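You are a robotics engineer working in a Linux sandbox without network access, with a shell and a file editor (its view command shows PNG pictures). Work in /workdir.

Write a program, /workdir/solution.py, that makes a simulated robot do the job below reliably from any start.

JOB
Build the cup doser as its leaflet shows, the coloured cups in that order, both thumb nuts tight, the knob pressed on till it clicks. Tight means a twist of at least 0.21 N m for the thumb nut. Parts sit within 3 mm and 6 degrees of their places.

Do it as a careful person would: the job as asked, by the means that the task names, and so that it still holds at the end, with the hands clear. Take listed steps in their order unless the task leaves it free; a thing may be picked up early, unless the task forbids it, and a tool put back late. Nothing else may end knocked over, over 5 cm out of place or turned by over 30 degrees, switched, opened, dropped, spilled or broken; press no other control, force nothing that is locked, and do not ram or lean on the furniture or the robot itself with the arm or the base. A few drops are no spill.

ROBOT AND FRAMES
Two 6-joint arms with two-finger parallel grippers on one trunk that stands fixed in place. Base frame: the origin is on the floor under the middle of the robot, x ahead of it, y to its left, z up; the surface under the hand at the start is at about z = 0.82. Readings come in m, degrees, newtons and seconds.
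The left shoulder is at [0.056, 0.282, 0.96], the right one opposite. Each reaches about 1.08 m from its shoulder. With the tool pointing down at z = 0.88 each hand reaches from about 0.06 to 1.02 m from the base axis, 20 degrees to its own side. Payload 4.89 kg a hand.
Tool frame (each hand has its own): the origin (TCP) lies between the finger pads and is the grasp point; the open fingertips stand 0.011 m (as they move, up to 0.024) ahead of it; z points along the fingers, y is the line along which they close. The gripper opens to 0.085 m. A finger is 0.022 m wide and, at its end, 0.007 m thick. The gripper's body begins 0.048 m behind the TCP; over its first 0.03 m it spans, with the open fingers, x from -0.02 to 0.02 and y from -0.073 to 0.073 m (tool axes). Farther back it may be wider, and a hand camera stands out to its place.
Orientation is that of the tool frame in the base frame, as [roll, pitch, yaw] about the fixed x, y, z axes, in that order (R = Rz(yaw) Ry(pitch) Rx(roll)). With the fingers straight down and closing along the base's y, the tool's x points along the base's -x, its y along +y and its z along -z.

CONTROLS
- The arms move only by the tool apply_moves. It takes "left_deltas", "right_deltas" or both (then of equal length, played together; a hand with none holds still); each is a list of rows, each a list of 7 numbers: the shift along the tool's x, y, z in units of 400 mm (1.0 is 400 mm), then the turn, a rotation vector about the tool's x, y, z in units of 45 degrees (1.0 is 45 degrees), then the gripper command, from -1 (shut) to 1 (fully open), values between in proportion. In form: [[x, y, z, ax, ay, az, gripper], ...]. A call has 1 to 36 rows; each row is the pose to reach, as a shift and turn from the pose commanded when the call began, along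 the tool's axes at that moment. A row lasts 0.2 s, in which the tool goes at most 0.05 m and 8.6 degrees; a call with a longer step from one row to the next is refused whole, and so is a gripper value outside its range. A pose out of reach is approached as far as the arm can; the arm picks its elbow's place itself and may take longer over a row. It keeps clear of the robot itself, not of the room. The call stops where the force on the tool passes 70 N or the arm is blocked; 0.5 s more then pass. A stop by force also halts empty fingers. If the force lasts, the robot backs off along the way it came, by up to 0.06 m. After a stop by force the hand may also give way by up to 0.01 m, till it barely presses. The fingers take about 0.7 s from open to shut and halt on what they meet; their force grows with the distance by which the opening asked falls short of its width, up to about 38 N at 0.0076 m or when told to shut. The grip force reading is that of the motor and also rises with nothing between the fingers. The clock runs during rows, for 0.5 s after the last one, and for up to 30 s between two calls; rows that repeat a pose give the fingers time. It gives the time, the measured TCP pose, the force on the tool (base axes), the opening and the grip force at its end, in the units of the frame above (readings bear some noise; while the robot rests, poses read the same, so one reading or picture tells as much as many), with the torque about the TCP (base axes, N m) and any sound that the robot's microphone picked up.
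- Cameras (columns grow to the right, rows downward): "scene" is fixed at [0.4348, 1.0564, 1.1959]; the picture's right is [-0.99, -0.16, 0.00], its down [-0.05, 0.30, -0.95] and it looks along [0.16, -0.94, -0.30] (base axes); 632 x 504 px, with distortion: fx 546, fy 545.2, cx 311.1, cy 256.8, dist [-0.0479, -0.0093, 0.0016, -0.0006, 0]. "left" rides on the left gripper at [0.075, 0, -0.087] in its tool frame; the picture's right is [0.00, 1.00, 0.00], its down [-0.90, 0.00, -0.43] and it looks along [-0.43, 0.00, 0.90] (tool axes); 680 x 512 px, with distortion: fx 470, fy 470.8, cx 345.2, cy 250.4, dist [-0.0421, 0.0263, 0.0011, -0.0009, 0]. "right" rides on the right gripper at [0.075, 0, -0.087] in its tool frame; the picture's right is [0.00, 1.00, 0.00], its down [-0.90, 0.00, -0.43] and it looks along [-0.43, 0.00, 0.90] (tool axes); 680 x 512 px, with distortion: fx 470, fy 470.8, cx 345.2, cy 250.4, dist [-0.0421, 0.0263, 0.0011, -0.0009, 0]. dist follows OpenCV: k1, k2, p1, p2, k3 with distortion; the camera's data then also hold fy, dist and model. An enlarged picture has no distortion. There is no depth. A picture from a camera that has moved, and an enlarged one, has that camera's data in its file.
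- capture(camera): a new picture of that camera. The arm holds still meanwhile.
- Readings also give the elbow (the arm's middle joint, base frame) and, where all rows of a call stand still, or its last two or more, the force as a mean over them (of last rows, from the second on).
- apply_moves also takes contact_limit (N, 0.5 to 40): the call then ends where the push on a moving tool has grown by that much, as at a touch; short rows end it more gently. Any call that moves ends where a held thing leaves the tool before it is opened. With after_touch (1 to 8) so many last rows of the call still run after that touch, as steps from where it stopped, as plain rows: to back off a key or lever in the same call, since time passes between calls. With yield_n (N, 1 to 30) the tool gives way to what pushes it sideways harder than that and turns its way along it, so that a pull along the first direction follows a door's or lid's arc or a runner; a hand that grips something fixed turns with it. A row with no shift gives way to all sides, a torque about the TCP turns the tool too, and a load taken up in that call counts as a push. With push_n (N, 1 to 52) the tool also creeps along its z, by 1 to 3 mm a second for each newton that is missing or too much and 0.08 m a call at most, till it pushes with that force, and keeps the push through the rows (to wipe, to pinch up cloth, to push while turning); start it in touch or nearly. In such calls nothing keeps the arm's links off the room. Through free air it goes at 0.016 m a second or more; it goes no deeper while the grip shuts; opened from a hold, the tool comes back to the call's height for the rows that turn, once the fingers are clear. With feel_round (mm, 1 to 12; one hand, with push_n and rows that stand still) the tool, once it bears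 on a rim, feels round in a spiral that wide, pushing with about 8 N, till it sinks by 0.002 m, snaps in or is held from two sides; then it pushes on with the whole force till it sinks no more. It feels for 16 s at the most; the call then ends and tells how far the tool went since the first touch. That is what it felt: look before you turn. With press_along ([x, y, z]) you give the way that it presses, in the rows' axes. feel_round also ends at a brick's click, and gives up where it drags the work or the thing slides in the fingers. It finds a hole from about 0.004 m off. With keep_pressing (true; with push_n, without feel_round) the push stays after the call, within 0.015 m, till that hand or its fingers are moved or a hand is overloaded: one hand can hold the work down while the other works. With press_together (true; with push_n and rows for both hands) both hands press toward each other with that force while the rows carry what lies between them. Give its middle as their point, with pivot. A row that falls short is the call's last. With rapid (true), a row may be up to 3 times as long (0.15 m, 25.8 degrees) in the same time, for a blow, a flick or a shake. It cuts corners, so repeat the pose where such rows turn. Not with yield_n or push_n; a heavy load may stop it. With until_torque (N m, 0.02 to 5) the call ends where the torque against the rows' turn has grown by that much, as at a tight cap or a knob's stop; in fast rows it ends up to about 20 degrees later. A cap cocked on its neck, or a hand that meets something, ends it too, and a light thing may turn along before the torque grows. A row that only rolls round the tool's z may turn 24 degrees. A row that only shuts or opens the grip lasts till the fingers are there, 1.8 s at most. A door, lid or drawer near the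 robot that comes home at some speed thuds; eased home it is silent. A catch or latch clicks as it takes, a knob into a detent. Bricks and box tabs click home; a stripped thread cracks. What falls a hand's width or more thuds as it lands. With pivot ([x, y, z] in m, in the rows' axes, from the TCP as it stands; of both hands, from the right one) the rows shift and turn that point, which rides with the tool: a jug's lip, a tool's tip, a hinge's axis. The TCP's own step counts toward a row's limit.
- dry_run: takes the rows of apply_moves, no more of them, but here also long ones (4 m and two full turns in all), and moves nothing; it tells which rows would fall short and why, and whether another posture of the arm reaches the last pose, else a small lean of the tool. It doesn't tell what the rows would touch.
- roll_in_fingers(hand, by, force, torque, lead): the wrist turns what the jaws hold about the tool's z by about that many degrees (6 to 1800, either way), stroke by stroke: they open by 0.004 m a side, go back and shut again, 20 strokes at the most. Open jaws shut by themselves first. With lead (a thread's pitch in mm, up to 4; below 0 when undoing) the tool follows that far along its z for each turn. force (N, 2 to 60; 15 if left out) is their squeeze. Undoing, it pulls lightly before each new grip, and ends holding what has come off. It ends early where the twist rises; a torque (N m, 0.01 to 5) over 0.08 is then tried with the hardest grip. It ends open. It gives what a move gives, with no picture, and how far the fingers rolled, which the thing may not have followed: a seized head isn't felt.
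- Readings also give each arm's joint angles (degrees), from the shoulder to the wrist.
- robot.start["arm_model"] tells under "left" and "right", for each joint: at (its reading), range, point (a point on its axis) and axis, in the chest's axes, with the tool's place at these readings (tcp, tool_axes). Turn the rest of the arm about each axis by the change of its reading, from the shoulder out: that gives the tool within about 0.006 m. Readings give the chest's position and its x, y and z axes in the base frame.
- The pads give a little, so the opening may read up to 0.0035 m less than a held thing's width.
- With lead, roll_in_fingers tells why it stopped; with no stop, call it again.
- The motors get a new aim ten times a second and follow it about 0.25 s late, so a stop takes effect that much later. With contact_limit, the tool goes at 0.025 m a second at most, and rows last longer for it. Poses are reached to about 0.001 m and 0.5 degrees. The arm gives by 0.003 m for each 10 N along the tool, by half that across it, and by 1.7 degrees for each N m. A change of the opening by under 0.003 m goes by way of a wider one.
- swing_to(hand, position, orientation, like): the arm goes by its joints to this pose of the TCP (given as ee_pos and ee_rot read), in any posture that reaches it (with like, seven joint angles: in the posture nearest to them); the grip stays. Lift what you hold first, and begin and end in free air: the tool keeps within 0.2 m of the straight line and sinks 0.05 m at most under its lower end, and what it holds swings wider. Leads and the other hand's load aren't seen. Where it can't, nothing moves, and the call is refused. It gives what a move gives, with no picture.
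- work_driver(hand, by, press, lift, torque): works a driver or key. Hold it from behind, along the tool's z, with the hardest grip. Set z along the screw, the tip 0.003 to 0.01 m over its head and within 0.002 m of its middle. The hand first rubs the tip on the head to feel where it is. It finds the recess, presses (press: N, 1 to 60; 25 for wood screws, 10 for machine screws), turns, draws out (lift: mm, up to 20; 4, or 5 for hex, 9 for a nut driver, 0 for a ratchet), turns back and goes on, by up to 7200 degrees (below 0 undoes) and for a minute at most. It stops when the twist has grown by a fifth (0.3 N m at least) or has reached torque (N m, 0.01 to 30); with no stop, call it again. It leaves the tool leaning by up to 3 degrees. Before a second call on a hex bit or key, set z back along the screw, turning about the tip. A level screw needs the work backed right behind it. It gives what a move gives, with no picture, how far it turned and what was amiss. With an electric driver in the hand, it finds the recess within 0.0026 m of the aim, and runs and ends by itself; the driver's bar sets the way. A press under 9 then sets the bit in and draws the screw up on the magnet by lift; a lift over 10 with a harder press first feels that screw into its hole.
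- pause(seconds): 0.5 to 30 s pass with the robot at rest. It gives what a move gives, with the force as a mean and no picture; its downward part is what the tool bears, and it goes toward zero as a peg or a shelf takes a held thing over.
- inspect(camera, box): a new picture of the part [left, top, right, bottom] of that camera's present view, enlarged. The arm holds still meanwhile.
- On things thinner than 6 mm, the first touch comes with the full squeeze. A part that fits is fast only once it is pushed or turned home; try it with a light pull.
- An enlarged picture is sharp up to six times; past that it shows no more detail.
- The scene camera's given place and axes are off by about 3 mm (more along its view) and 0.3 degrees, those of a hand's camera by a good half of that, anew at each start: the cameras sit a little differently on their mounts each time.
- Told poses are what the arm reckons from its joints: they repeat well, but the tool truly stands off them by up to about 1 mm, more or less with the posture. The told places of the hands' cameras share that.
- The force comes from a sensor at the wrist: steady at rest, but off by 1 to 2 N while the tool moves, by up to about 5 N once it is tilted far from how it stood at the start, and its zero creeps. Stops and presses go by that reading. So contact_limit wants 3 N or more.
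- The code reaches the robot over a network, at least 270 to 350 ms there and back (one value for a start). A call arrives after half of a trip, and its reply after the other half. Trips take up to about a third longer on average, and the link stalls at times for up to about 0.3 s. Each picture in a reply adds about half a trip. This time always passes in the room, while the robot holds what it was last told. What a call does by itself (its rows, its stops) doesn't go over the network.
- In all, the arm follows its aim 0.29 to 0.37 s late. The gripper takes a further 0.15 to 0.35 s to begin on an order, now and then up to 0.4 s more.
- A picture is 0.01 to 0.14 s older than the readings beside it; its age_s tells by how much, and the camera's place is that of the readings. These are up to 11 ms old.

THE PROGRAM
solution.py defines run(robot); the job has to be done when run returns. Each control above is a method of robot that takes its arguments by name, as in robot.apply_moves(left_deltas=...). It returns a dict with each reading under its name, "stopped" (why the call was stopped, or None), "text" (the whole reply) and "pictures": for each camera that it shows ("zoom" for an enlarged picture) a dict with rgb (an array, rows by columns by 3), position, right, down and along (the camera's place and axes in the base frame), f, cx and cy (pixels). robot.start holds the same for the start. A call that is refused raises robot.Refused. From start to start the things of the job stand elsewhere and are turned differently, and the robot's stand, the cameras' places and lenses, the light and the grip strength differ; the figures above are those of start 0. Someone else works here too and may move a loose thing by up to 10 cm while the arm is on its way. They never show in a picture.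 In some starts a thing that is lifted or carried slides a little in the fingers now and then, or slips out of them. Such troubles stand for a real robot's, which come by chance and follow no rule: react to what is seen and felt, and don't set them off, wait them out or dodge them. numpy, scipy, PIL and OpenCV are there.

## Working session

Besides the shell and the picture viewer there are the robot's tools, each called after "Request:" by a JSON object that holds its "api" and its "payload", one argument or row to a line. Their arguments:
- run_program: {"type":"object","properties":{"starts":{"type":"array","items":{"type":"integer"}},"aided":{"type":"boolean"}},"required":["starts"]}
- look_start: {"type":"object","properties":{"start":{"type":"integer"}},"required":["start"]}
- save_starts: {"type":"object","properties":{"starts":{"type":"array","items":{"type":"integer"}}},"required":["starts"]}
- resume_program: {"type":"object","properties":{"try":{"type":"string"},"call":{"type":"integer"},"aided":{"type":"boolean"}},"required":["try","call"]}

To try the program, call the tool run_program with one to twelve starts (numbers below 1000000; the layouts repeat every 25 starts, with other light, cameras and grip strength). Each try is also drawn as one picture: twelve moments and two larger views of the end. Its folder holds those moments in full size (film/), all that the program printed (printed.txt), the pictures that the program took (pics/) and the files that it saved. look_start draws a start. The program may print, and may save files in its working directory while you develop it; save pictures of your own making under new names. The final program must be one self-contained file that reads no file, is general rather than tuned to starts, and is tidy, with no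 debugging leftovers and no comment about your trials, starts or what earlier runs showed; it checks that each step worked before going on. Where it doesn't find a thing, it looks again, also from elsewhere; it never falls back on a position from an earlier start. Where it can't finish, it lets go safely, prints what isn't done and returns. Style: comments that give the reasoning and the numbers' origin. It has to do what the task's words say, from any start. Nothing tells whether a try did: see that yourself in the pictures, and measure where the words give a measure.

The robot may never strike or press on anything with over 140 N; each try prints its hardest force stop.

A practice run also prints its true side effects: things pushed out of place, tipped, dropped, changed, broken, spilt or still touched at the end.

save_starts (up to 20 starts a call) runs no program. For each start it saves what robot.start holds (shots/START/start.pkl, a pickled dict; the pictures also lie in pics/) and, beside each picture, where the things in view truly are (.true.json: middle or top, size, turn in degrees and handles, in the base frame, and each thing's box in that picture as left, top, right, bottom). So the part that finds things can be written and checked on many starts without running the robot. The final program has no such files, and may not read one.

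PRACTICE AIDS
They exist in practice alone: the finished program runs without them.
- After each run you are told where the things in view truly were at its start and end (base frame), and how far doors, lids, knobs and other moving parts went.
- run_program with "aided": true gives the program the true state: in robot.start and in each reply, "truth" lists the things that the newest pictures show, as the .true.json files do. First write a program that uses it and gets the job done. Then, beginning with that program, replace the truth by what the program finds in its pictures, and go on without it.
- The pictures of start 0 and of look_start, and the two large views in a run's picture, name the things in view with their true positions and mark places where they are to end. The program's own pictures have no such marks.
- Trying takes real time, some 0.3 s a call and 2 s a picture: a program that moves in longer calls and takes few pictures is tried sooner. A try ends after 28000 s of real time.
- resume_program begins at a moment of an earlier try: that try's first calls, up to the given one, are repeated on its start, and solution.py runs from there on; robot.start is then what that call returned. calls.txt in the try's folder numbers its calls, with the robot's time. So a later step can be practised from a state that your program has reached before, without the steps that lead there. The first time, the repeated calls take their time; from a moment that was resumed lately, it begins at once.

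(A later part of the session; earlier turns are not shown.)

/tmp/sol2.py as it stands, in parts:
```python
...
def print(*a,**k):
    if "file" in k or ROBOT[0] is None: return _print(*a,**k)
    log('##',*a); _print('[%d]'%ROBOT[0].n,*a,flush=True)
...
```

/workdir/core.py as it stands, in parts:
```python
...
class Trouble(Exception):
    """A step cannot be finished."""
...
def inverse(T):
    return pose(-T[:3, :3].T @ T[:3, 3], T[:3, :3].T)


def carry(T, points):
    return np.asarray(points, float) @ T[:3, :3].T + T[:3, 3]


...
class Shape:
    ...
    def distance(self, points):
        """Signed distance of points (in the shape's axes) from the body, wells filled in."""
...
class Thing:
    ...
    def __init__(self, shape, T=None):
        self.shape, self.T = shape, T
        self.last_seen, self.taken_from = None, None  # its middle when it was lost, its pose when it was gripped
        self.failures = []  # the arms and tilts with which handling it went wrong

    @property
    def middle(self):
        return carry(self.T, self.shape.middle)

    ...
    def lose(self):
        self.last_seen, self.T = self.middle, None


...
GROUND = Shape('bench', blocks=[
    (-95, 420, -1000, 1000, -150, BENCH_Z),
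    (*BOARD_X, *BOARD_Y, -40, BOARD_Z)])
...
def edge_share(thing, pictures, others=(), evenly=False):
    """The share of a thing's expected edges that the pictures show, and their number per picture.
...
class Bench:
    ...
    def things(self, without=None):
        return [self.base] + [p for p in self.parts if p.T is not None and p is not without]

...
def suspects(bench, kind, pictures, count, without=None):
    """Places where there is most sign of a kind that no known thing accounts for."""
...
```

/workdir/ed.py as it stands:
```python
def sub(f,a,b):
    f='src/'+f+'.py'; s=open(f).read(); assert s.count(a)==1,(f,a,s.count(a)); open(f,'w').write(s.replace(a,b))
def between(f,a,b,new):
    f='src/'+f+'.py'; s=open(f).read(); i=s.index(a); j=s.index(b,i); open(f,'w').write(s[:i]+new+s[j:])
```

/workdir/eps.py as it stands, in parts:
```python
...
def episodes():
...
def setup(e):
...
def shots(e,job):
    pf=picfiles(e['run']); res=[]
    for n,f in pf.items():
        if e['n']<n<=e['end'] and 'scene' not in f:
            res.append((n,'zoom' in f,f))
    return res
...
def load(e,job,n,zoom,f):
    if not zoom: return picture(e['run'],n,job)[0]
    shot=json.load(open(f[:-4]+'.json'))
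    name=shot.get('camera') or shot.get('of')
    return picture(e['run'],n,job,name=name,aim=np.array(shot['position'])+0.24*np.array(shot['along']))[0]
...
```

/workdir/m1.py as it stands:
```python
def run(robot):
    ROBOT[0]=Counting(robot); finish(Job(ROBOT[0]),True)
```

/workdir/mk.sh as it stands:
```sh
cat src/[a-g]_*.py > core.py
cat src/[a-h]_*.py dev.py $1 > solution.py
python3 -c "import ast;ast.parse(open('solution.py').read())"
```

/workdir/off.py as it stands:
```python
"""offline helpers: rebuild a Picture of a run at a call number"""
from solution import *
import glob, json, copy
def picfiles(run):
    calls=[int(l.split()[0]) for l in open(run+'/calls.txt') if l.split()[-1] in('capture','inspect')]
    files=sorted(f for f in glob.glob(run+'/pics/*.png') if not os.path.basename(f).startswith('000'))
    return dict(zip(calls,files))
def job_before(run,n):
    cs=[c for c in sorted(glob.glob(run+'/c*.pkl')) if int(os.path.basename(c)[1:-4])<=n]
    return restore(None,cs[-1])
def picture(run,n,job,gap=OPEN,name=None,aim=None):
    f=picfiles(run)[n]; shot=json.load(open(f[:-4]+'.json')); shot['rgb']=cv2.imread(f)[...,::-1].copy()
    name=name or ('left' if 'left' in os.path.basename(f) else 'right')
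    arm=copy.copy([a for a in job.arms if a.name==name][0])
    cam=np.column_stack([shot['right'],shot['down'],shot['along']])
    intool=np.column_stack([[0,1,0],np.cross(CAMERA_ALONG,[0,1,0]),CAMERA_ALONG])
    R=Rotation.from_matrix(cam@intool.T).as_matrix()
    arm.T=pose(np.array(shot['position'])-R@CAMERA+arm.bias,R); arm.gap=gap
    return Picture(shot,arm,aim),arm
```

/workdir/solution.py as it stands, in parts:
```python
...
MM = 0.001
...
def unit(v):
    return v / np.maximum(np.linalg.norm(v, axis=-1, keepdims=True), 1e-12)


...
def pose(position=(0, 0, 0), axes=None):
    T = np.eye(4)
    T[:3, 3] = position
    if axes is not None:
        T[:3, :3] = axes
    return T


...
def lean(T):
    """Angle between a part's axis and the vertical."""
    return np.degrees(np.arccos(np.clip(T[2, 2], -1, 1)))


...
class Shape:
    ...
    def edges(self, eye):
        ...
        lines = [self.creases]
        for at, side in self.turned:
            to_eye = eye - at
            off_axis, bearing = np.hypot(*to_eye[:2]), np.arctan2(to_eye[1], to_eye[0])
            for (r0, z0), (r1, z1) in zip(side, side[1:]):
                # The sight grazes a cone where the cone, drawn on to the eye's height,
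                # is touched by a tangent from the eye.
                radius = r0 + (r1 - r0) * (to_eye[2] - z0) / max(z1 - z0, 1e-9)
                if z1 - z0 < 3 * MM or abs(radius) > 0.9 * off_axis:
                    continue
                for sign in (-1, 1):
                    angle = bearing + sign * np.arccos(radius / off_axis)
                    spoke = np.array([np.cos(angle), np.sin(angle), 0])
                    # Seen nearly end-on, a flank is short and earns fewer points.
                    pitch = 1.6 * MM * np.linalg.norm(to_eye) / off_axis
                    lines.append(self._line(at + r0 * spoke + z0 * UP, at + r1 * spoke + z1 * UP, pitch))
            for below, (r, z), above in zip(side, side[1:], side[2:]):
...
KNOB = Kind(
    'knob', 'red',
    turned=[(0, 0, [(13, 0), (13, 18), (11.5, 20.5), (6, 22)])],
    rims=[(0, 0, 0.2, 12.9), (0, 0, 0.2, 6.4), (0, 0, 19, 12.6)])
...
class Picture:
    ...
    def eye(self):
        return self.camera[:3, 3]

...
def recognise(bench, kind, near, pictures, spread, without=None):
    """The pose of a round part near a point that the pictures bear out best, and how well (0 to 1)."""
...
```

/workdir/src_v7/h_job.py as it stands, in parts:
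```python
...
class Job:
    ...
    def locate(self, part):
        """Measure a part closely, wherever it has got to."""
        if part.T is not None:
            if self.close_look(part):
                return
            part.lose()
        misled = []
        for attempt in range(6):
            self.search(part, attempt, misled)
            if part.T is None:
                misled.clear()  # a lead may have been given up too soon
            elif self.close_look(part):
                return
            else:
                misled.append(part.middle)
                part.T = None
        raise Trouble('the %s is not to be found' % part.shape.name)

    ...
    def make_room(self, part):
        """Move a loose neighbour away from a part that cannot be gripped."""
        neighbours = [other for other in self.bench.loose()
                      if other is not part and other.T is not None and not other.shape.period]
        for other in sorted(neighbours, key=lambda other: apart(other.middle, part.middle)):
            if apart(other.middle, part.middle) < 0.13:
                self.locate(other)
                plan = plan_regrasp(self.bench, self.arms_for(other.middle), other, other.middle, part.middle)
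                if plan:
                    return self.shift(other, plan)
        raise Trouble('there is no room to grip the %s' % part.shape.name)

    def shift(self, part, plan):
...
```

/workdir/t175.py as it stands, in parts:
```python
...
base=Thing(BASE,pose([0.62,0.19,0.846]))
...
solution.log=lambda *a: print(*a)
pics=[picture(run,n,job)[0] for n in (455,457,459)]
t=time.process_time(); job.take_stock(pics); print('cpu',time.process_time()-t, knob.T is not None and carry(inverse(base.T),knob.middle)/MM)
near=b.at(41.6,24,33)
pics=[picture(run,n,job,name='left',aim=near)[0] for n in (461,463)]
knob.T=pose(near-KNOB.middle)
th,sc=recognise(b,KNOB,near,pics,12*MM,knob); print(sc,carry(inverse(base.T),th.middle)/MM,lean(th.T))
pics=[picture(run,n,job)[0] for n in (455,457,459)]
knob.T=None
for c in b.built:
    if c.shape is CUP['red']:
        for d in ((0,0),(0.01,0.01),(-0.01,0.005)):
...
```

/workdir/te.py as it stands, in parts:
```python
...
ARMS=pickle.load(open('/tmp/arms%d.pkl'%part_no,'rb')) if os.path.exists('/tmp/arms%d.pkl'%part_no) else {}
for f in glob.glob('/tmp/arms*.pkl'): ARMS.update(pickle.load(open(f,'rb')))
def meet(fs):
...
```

View /tmp/k.png

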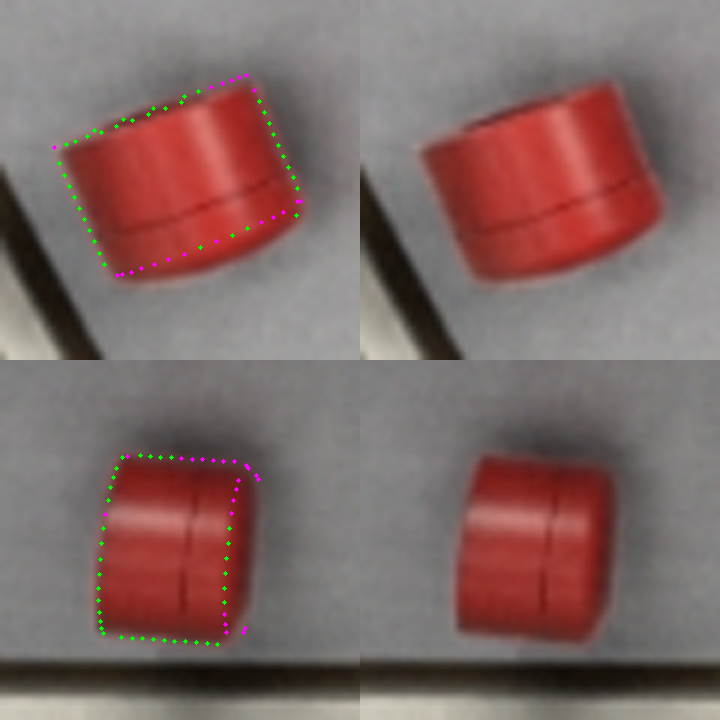

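```bash
cd /workdir && python3 - <<'EOF'
import json,glob,numpy as np
for run,tgt in (('runs/033_start176',[0.729,0.679,0.833]),('runs/033_start180',[0.604,0.289,0.841])):
  for f in sorted(glob.glob(run+'/pics/*zoom.json')):
    s=json.load(open(f)); d=np.array(s['along']); v=np.array(tgt)-s['position']; miss=np.linalg.norm(np.cross(v,d))
    if miss<0.012: print(f,round(miss,4),d)
EOF
grep -l "knob" runs/0*/log.txt | head -0; grep -h "close knob" runs/0{18,27,31}*/log.txt | awk '{print $5,$7}' | sort -k2 -n | tr '\n' ';'
```

```text
runs/033_start176/pics/451_zoom.json 0.0013 [ 0.3753 -0.441  -0.8152]
runs/033_start176/pics/453_zoom.json 0.0049 [ 0.3779  0.4451 -0.8118]
runs/033_start180/pics/451_zoom.json 0.0029 [ 0.3722  0.4407 -0.8169]
runs/033_start180/pics/453_zoom.json 0.0038 [ 0.3735 -0.441  -0.816 ]
0.81 0;0.82 0;0.82 0;0.85 0;0.87 0;0.87 0;0.87 0;0.87 0;0.87 0;0.88 0;0.89 0;0.89 0;0.89 0;0.89 0;0.90 0;0.90 0;0.91 0;0.91 0;0.91 0;0.92 0;0.93 0;0.93 0;0.93 0;0.93 0;0.94 0;0.94 0;0.94 0;0.94 0;0.94 0;0.80 1;0.81 1;0.84 1;0.85 1;0.86 1;0.87 1;0.87 1;0.90 1;0.90 1;0.84 2;0.00 84;0.76 87;0.80 87;0.82 87;0.59 88;0.76 89;0.80 89;0.82 89;0.80 91;0.80 92;0.85 179;0.93 179;0.95 179;
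```

```bash
cd /workdir && P=runs/033_start176/pics; Q=runs/033_start180/pics; python3 - <<'EOF'
import cv2,numpy as np
fs=['runs/033_start176/pics/451_zoom.png','runs/033_start176/pics/453_zoom.png','runs/033_start180/pics/451_zoom.png']
t=[]
for f in fs:
    im=cv2.imread(f); h,w=im.shape[:2]; print(im.shape); t.append(cv2.resize(im[h//2-100:h//2+100,w//2-100:w//2+100],None,fx=2,fy=2,interpolation=cv2.INTER_CUBIC))
cv2.imwrite('/tmp/k.png',np.hstack(t))
EOF
```

```text
(513, 680, 3)
(513, 680, 3)
(513, 680, 3)
```

View /tmp/k.png

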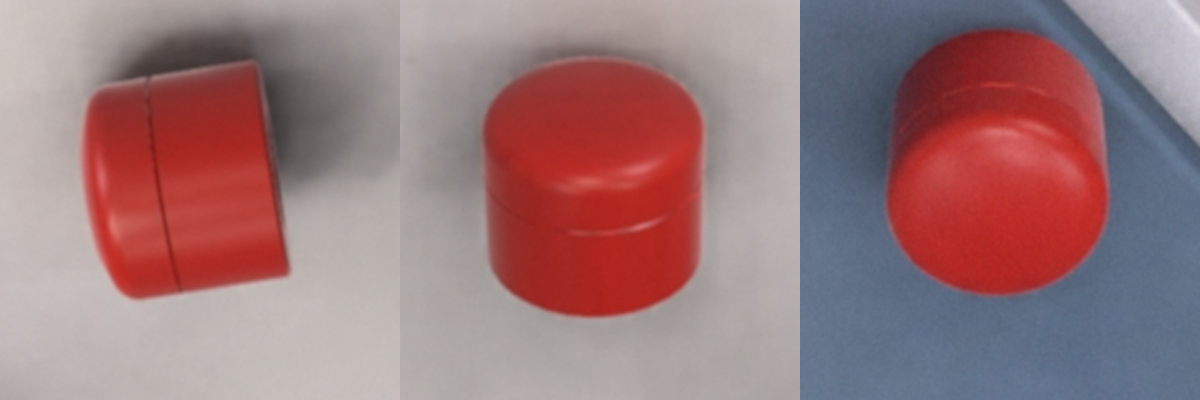

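```bash
cd /workdir && nproc && cat t15.py | head -40; ls /tmp/te_* | tr '\n' ' '; ls /tmp/arms*
```

```text
2
"""regression of survey and close looks against the logged results"""
from off import *
import sys,time,re,solution
def meet(fs):
    S=[json.load(open(f[:-4]+'.json')) for f in fs]; A=np.zeros((3,3)); b=np.zeros(3)
    for s in S: d=unit(np.array(s['along'])); P=np.eye(3)-np.outer(d,d); A+=P; b+=P@s['position']
    return np.linalg.solve(A,b)
for run in (sys.argv[3:] or sorted(glob.glob('runs/027*')))[int(sys.argv[1])::int(sys.argv[2])]:
    cs=sorted(glob.glob(run+'/c*.pkl')); c0=cs[0]; job=restore(None,c0); n0=int(c0[-7:-4]); b=job.bench; pf=picfiles(run)
    ref=[(p.shape,p.T) for p in b.parts]; pics=[]
    for n,f in pf.items():
        if n<=n0:
            p,_=picture(run,n,job)
            if abs(abs(tool_angles(p.tool)[0])-90)<1 or abs(abs(tool_angles(p.tool)[0])-60)<1: pics.append(p)
    for p in b.parts: p.T=None
    rec=[]; solution.log=lambda *a: rec.append(a) if a[0]=='stock' and a[3] is not None else None
    t=time.process_time(); job.take_stock(pics); bad=[]; low=[]; false=[]
    for p in b.parts:
        d=min([np.linalg.norm(p.middle-carry(T,k.middle)) for k,T in ref if k is p.shape and T is not None] or [9]) if p.T is not None else -1
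        if d<0 or d>3*MM: bad.append((p.shape.name,round(float(d),3)))
        else: low.append((max(float(a[2]) for a in rec if a[1]==p.shape.name and np.linalg.norm(a[3]-p.middle)<.004),p.shape.name))
    false=max((float(a[2]),a[1]) for a in rec if all(np.linalg.norm(a[3]-p.middle)>.018 for p in b.parts if p.T is not None))
    dt=time.process_time()-t; L=open(run+'/log.txt').read().splitlines(); worst=[]
    for i,l in enumerate(L):
        m=re.match(r'\[(\d+)\] close (.*) score (\S+) lean (\d+) \[(.*)\]',l)
        if m and m[2] not in('wheel','bridge') and float(m[3])>.5 and '=====' in L[i-1]:
            n=int(m[1]); job=job_before(run,n); b=job.bench; ns=[k for k in pf if k<=n][-2:]; near=meet([pf[k] for k in ns]); old=np.array(m[5].split(),float)
            part=min((p for p in b.loose() if p.shape.name==m[2]),key=lambda p:p.distance_to(old))
            if part.T is None: continue
            name=min(job.arms,key=lambda a:3*apart(a.shoulder,near)+.4*job.parked(a)).name
            th,sc=recognise(b,part.shape,part.middle,[picture(run,k,job,name=name,aim=part.middle)[0] for k in ns],12*MM,part)
            dl=abs(lean(th.T)-float(m[4])); dl=min(dl,abs(180-lean(th.T)-float(m[4]))) if part.shape.two_ended else dl
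            if np.linalg.norm(th.middle-old)>.6*MM or dl>2.5 or sc<.6: worst.append((n,m[2],round(float(sc),2),m[3],round(float(np.linalg.norm(th.middle-old)/MM),1),round(dl)))
    print(run[5:],'%.0fs'%dt,bad,'low',min(low),'false',false,'close',worst,flush=True)
/tmp/te_a_0.txt /tmp/te_old_0.txt /tmp/te_old_1.txt /tmp/arms0.pkl
/tmp/arms1.pkl
```

```bash
cd /workdir && cat > tk.py <<'EOF'
"""knob only: survey + close scores, for the old and the new shape"""
from eps import *
import sys,time,solution
def meet(fs):
    S=[json.load(open(f[:-4]+'.json')) for f in fs]; A=np.zeros((3,3)); b=np.zeros(3)
    for s in S: d=unit(np.array(s['along'])); P=np.eye(3)-np.outer(d,d); A+=P; b+=P@s['position']
    return np.linalg.solve(A,b)
ARMS={}
for f in glob.glob('/tmp/arms*.pkl'): ARMS.update(pickle.load(open(f,'rb')))
for k,e in enumerate(episodes()):
    if e['name']!='knob': continue
    job,part,t=setup(e); b=job.bench; s=shots(e,job); kinds=''.join('z' if z else 'c' for _,z,_ in s)
    if t is None: continue
    truth=np.array(t['centre'])+[0,0,.002]; i=kinds.find('ccc'); o='%3d tilt %3s'%(k,t['tilt'])
    if i>=0:
        pics=[load(e,job,*x) for x in s[i:i+3]]
        th,sc=recognise(b,KNOB,truth+[.004,-.003,0],pics,0.017)
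        if th: o+=' S %.2f err %.0f lean %.0f'%(sc,np.linalg.norm(th.middle-truth)/MM,lean(th.T))
    for m in list(re.finditer('zz',kinds))[:3]:
        pair=s[m.start():m.start()+2]; near=meet([x[2] for x in pair]); key=(e['run'],pair[0][0])
        part.T=pose(near-KNOB.middle)
        name=ARMS.get(key) or ('left' if near[1]>-0.05 else 'right')
        pics=[picture(e['run'],x[0],job,name=name,aim=near)[0] for x in pair]
        th,sc=recognise(b,KNOB,near,pics,12*MM,part)
        o+=' | %s %.2f err %.0f lean %.0f'%('C' if np.linalg.norm(near-truth)<0.02 else 'N',sc,np.linalg.norm(th.middle-truth)/MM,lean(th.T))
    print(o,flush=True)
EOF
mkdir -p /tmp/old && cat src_v7/[a-h]_*.py dev.py m1.py > /tmp/old/solution.py && cp off.py eps.py tk.py /tmp/old/ && ln -sfn /workdir/runs /tmp/old/runs
cat > /tmp/e3.py <<'EOF'
from ed import *
sub('b_shapes',"if z1 - z0 < 3 * MM or abs(radius) > 0.9 * off_axis:","if np.hypot(r1 - r0, z1 - z0) < 2.5 * MM or abs(radius) > 0.9 * off_axis:")
sub('b_shapes',"[(13, 0), (13, 18), (11.5, 20.5), (6, 22)]","[(13, 0), (13, 18), (11.5, 20.3), (6, 21.6), (0, 22)]")
EOF
PYTHONPATH=. python3 /tmp/e3.py; sh mk.sh m1.py
(cd /tmp/old && timeout 560 python3 tk.py > /tmp/tk_old.txt 2>&1) & timeout 560 python3 tk.py > /tmp/tk_new.txt 2>&1; wait; paste -d'\n' /tmp/tk_old.txt /tmp/tk_new.txt
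```

```text
  4 tilt   0 S 0.82 err 1 lean 0 | N 0.10 err 79 lean 17 | C 0.78 err 1 lean 1
  4 tilt   0 S 0.82 err 1 lean 0 | N 0.10 err 82 lean 27 | C 0.78 err 1 lean 1
 20 tilt   0 S 0.80 err 1 lean 1 | C 0.91 err 1 lean 1
 20 tilt   0 S 0.80 err 1 lean 1 | C 0.91 err 1 lean 1
 46 tilt   0 S 0.85 err 3 lean 1 | N 0.07 err 166 lean 30 | C 0.93 err 2 lean 1
 46 tilt   0 S 0.85 err 3 lean 1 | N 0.00 err 157 lean 118 | C 0.93 err 2 lean 1
 51 tilt   0 S 0.84 err 1 lean 1 | C 0.89 err 1 lean 1
 51 tilt   0 S 0.84 err 1 lean 1 | C 0.89 err 1 lean 1
 60 tilt   0 | C 0.80 err 1 lean 1
 60 tilt   0 | C 0.80 err 1 lean 0
 65 tilt  39 | C 0.82 err 1 lean 41
 65 tilt  39 | C 0.82 err 1 lean 41
 74 tilt   0 S 0.77 err 1 lean 2 | C 0.92 err 1 lean 0
 74 tilt   0 S 0.77 err 1 lean 2 | C 0.92 err 1 lean 0
 79 tilt  90 S 0.62 err 2 lean 89 | C 0.78 err 1 lean 90
 79 tilt  90 S 0.64 err 2 lean 89 | C 0.78 err 1 lean 90
 82 tilt  23 | C 0.78 err 2 lean 25
 82 tilt  23 | C 0.78 err 2 lean 25
 92 tilt   0 S 0.82 err 0 lean 1 | C 0.90 err 0 lean 0
 92 tilt   0 S 0.82 err 0 lean 1 | C 0.91 err 0 lean 0
106 tilt   0 S 0.85 err 2 lean 1 | C 0.93 err 2 lean 0
106 tilt   0 S 0.85 err 2 lean 1 | C 0.93 err 2 lean 0
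118 tilt   0 | C 0.81 err 1 lean 0
118 tilt   0 | C 0.81 err 1 lean 0
125 tilt  90 S 0.53 err 1 lean 91 | C 0.65 err 2 lean 91
125 tilt  90 S 0.53 err 2 lean 91 | C 0.79 err 1 lean 90
127 tilt 172 S 0.69 err 2 lean 172 | C 0.00 err 30 lean 89
127 tilt 172 S 0.69 err 2 lean 172 | C 0.00 err 30 lean 89
131 tilt  90 S 0.43 err 2 lean 89 | C 0.58 err 2 lean 91
131 tilt  90 S 0.46 err 3 lean 89 | C 0.59 err 2 lean 91
```

```bash
cd /workdir && python3 t175.py | head -12 & cd /workdir && python3 - <<'EOF'
from eps import *
for k,e in enumerate(episodes()):
    if e['name'] in('wheel','bridge'): continue
    job,part,t=setup(e)
    if t is None: continue
    b=job.bench; c=np.array(t['centre'])+[0,0,.002]
    d=min([(float(p.shape.distance(carry(inverse(p.T),c[None]))[0]),p.shape.name) for p in b.built if not p.shape.period] or [(9,'')])
    if d[0]<0.018: print(k,e['name'],t['tilt'],round(d[0]/MM,1),d[1],(carry(inverse(b.base.T),c)/MM).round())
EOF
wait
```

```text
4 knob 0 15.7 thumb nut [18. 80. 71.]
52 feed throat 30 4.0 knob [  1. -39.  85.]
83 feed throat 29 3.4 knob [  1. -38.  84.]
109 green cup 0 16.4 red cup [23. 48. 47.]
137 spacer 90 9.7 red cup [39. 32. 51.]
139 feed throat 0 6.5 knob [ -0. -48.  76.]
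[0.61960444 0.18964259 0.84875611] (np.float64(0.674035048463121), 374.75)
stock knob 0.36 [0.825 0.17  0.832] 90
stock knob 0.00 [0.554 0.278 0.933] 100
stock knob 0.00 [0.55  0.257 0.93 ] 89
stock knob 0.00 [0.569 0.229 0.834] 0
stock knob 0.00 [0.658 0.213 0.887] 0
cpu 29.516612442 [205.29987494 -19.06343567 -16.41261553]
0.21559237709259926 [31.66144717 38.28827747 54.96208794] 113.32854646907943
0.03 [31.  9. 89.] 8
0.00 [45. 23. 21.] 178
0.00 [42. 24. 39.] 0
0.00 [-45. -25.  33.] 1
```

```bash
cd /workdir && cat > /tmp/e4.py <<'EOF'
from ed import *
sub('b_shapes',"[(13, 0), (13, 18), (11.5, 20.3), (6, 21.6), (0, 22)]","[(13, 0), (13, 18), (11.5, 20.5), (6, 22)]")
EOF
PYTHONPATH=. python3 /tmp/e4.py; sh mk.sh m1.py; python3 - <<'EOF'
s=open('t175.py').read()
s=s[:s.index("solution.log=")]
s+='''
pics=[picture(run,n,job)[0] for n in (455,457,459)]
cm=solution.colour_match
def spy(th,p):
    v=cm(th,p); hull=carry(th.T,th.shape.hull)
    print('cm %.2f share %.2f count %d'%(v,*edge_share(th,p,b.things(),evenly=True)),th.middle.round(4),th.T[:3,2].round(2),'sink %.1f'%(-GROUND.distance(carry(inverse(b.ground.T),hull)).min()/MM)); return v
solution.colour_match=spy
pl=suspects(b,KNOB,pics,1); print(pl)
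print(recognise(b,KNOB,pl[0],pics,0.017)[1])
'''
open('t175c.py','w').write(s)
EOF
python3 t175c.py | head -30
```

```text
[0.61960444 0.18964259 0.84875611] (np.float64(0.674035048463121), 374.75)
[array([0.8275813 , 0.17137748, 0.83075611])]
cm 1.00 share 0.41 count 96 [0.8242 0.1701 0.8333] [ 1.    0.05 -0.01] sink 2.7
cm 1.00 share 0.35 count 89 [0.8219 0.1704 0.832 ] [-0.04  0.05 -1.  ] sink 2.3
cm 1.00 share 0.45 count 69 [0.825  0.1711 0.8308] [ 0.06 -0.07  1.  ] sink 4.2
cm 1.00 share 0.36 count 74 [0.8213 0.1695 0.8379] [-0.99  0.06 -0.1 ] sink -1.4
cm 1.00 share 0.40 count 97 [0.8248 0.1699 0.8333] [1.   0.07 0.04] sink 3.0
cm 0.98 share 0.34 count 98 [0.8279 0.1734 0.829 ] [0.99 0.09 0.05] sink 7.3
cm 0.72 share 0.18 count 100 [0.8173 0.17   0.8326] [0.99 0.06 0.12] sink 4.4
cm 0.98 share 0.34 count 98 [0.8271 0.1735 0.8298] [0.99 0.13 0.05] sink 6.5
cm 1.00 share 0.40 count 96 [0.8261 0.1704 0.831 ] [1.   0.06 0.03] sink 5.1
cm 1.00 share 0.34 count 97 [0.8207 0.1697 0.8369] [1.   0.09 0.  ] sink -1.1
cm 1.00 share 0.34 count 95 [0.8227 0.1701 0.8359] [0.98 0.18 0.12] sink 1.2
cm 0.96 share 0.28 count 95 [0.8303 0.1738 0.8336] [ 0.93  0.29 -0.21] sink 3.4
cm 0.93 share 0.21 count 96 [0.8305 0.1735 0.8339] [0.97 0.25 0.03] sink 2.2
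cm 0.93 share 0.27 count 96 [0.8189 0.17   0.8362] [ 0.96 -0.05  0.27] sink 2.1
cm 1.00 share 0.37 count 97 [0.8209 0.1691 0.8411] [ 1.   -0.03  0.02] sink -5.0
cm 0.95 share 0.27 count 95 [0.8276 0.1735 0.8383] [ 0.99  0.09 -0.14] sink -1.6
cm 0.87 share 0.24 count 98 [0.826  0.1679 0.8402] [ 0.99  0.13 -0.08] sink -3.8
cm 0.98 share 0.36 count 97 [0.8248 0.1739 0.833 ] [ 0.99 -0.11  0.01] sink 3.0
cm 0.99 share 0.28 count 98 [0.8202 0.1705 0.8377] [0.96 0.27 0.09] sink -1.0
cm 0.97 share 0.35 count 97 [0.8262 0.1739 0.8307] [0.99 0.12 0.01] sink 5.1
cm 1.00 share 0.38 count 98 [0.8245 0.1697 0.8326] [ 0.99  0.1  -0.01] sink 3.3
cm 1.00 share 0.38 count 99 [0.8239 0.1697 0.8344] [0.99 0.1  0.06] sink 2.0
cm 0.78 share 0.21 count 97 [0.8195 0.1704 0.8311] [0.99 0.08 0.12] sink 6.0
cm 0.92 share 0.23 count 96 [0.8266 0.1678 0.8377] [ 0.99  0.12 -0.08] sink -1.4
cm 1.00 share 0.36 count 97 [0.8273 0.1713 0.8308] [ 0.98 -0.16  0.08] sink 5.9
cm 0.87 share 0.28 count 98 [0.8211 0.1706 0.8312] [0.96 0.04 0.27] sink 7.1
cm 0.97 share 0.30 count 94 [0.8274 0.173  0.8283] [ 0.92  0.25 -0.29] sink 9.1
cm 0.73 share 0.23 count 97 [0.8184 0.175  0.8336] [ 1.    0.06 -0.04] sink 2.5
```

```bash
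cd /workdir && cat > /tmp/e5.py <<'EOF'
from ed import *
sub('b_shapes',"""        self.failures = []  # the arms and tilts with which handling it went wrong
""","""        self.failures = []  # the arms and tilts with which handling it went wrong
        self.doubted = []  # places where it seemed to be, but could not be gripped
""")
sub('h_job',"""        misled = []
        for attempt in range(6):""","""        misled = list(part.doubted)
        for attempt in range(6):""")
sub('h_job',"""        raise Trouble('there is no room to grip the %s' % part.shape.name)
""","""        if part.doubted:
            raise Trouble('there is no room to grip the %s' % part.shape.name)
        # What was seen may only look like the part, so it is looked for elsewhere before giving up.
        part.doubted.append(part.middle)
        part.lose()
""")
EOF
PYTHONPATH=. python3 /tmp/e5.py; sh mk.sh m1.py; (timeout 560 python3 tk.py > /tmp/tk_new.txt 2>&1 &  timeout 560 python3 t175.py; wait); cat /tmp/tk_new.txt
```

```text
[0.61960444 0.18964259 0.84875611] (np.float64(0.674035048463121), 374.75)
stock knob 0.39 [0.822 0.17  0.833] 89
stock knob 0.13 [0.553 0.301 0.845] 82
stock knob 0.00 [0.542 0.257 0.931] 81
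stock knob 0.00 [0.569 0.229 0.834] 0
stock knob 0.00 [0.658 0.213 0.887] 0
cpu 30.008304741 [202.0446074  -19.15736027 -15.7498529 ]
0.0 [42.77690352 23.4061253  34.7918084 ] 2.1825668847669024
0.03 [31.  9. 89.] 8
0.00 [45. 23. 21.] 178
0.00 [42. 24. 39.] 0
0.00 [-45. -25.  33.] 1
0.02 [-34.   4.  92.] 162
0.00 [-44. -26.  20.] 1
0.5478549898829206 (np.float64(0.557660696642189), 72.5) (np.float64(0.557660696642189), 72.5) 0.9870546460151672 [0.82413242 0.16935762 0.8345973 ] 95.147864910529
  4 tilt   0 S 0.82 err 1 lean 0 | N 0.11 err 82 lean 27 | C 0.78 err 1 lean 1
 20 tilt   0 S 0.80 err 1 lean 1 | C 0.92 err 1 lean 1
 46 tilt   0 S 0.85 err 3 lean 1 | N 0.00 err 157 lean 118 | C 0.93 err 2 lean 1
 51 tilt   0 S 0.84 err 1 lean 1 | C 0.90 err 1 lean 1
 60 tilt   0 | C 0.80 err 1 lean 1
 65 tilt  39 | C 0.82 err 1 lean 41
 74 tilt   0 S 0.77 err 1 lean 2 | C 0.92 err 1 lean 0
 79 tilt  90 S 0.63 err 2 lean 89 | C 0.78 err 1 lean 90
 82 tilt  23 | C 0.78 err 2 lean 25
 92 tilt   0 S 0.82 err 0 lean 1 | C 0.91 err 0 lean 0
106 tilt   0 S 0.85 err 2 lean 1 | C 0.93 err 2 lean 0
118 tilt   0 | C 0.81 err 1 lean 0
125 tilt  90 S 0.51 err 1 lean 91 | C 0.79 err 1 lean 91
127 tilt 172 S 0.69 err 2 lean 172 | C 0.00 err 29 lean 83
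131 tilt  90 S 0.45 err 3 lean 89 | C 0.59 err 2 lean 91
```

```bash
cd /workdir && sh mk.sh m8.py
```

```text
(no output)
```

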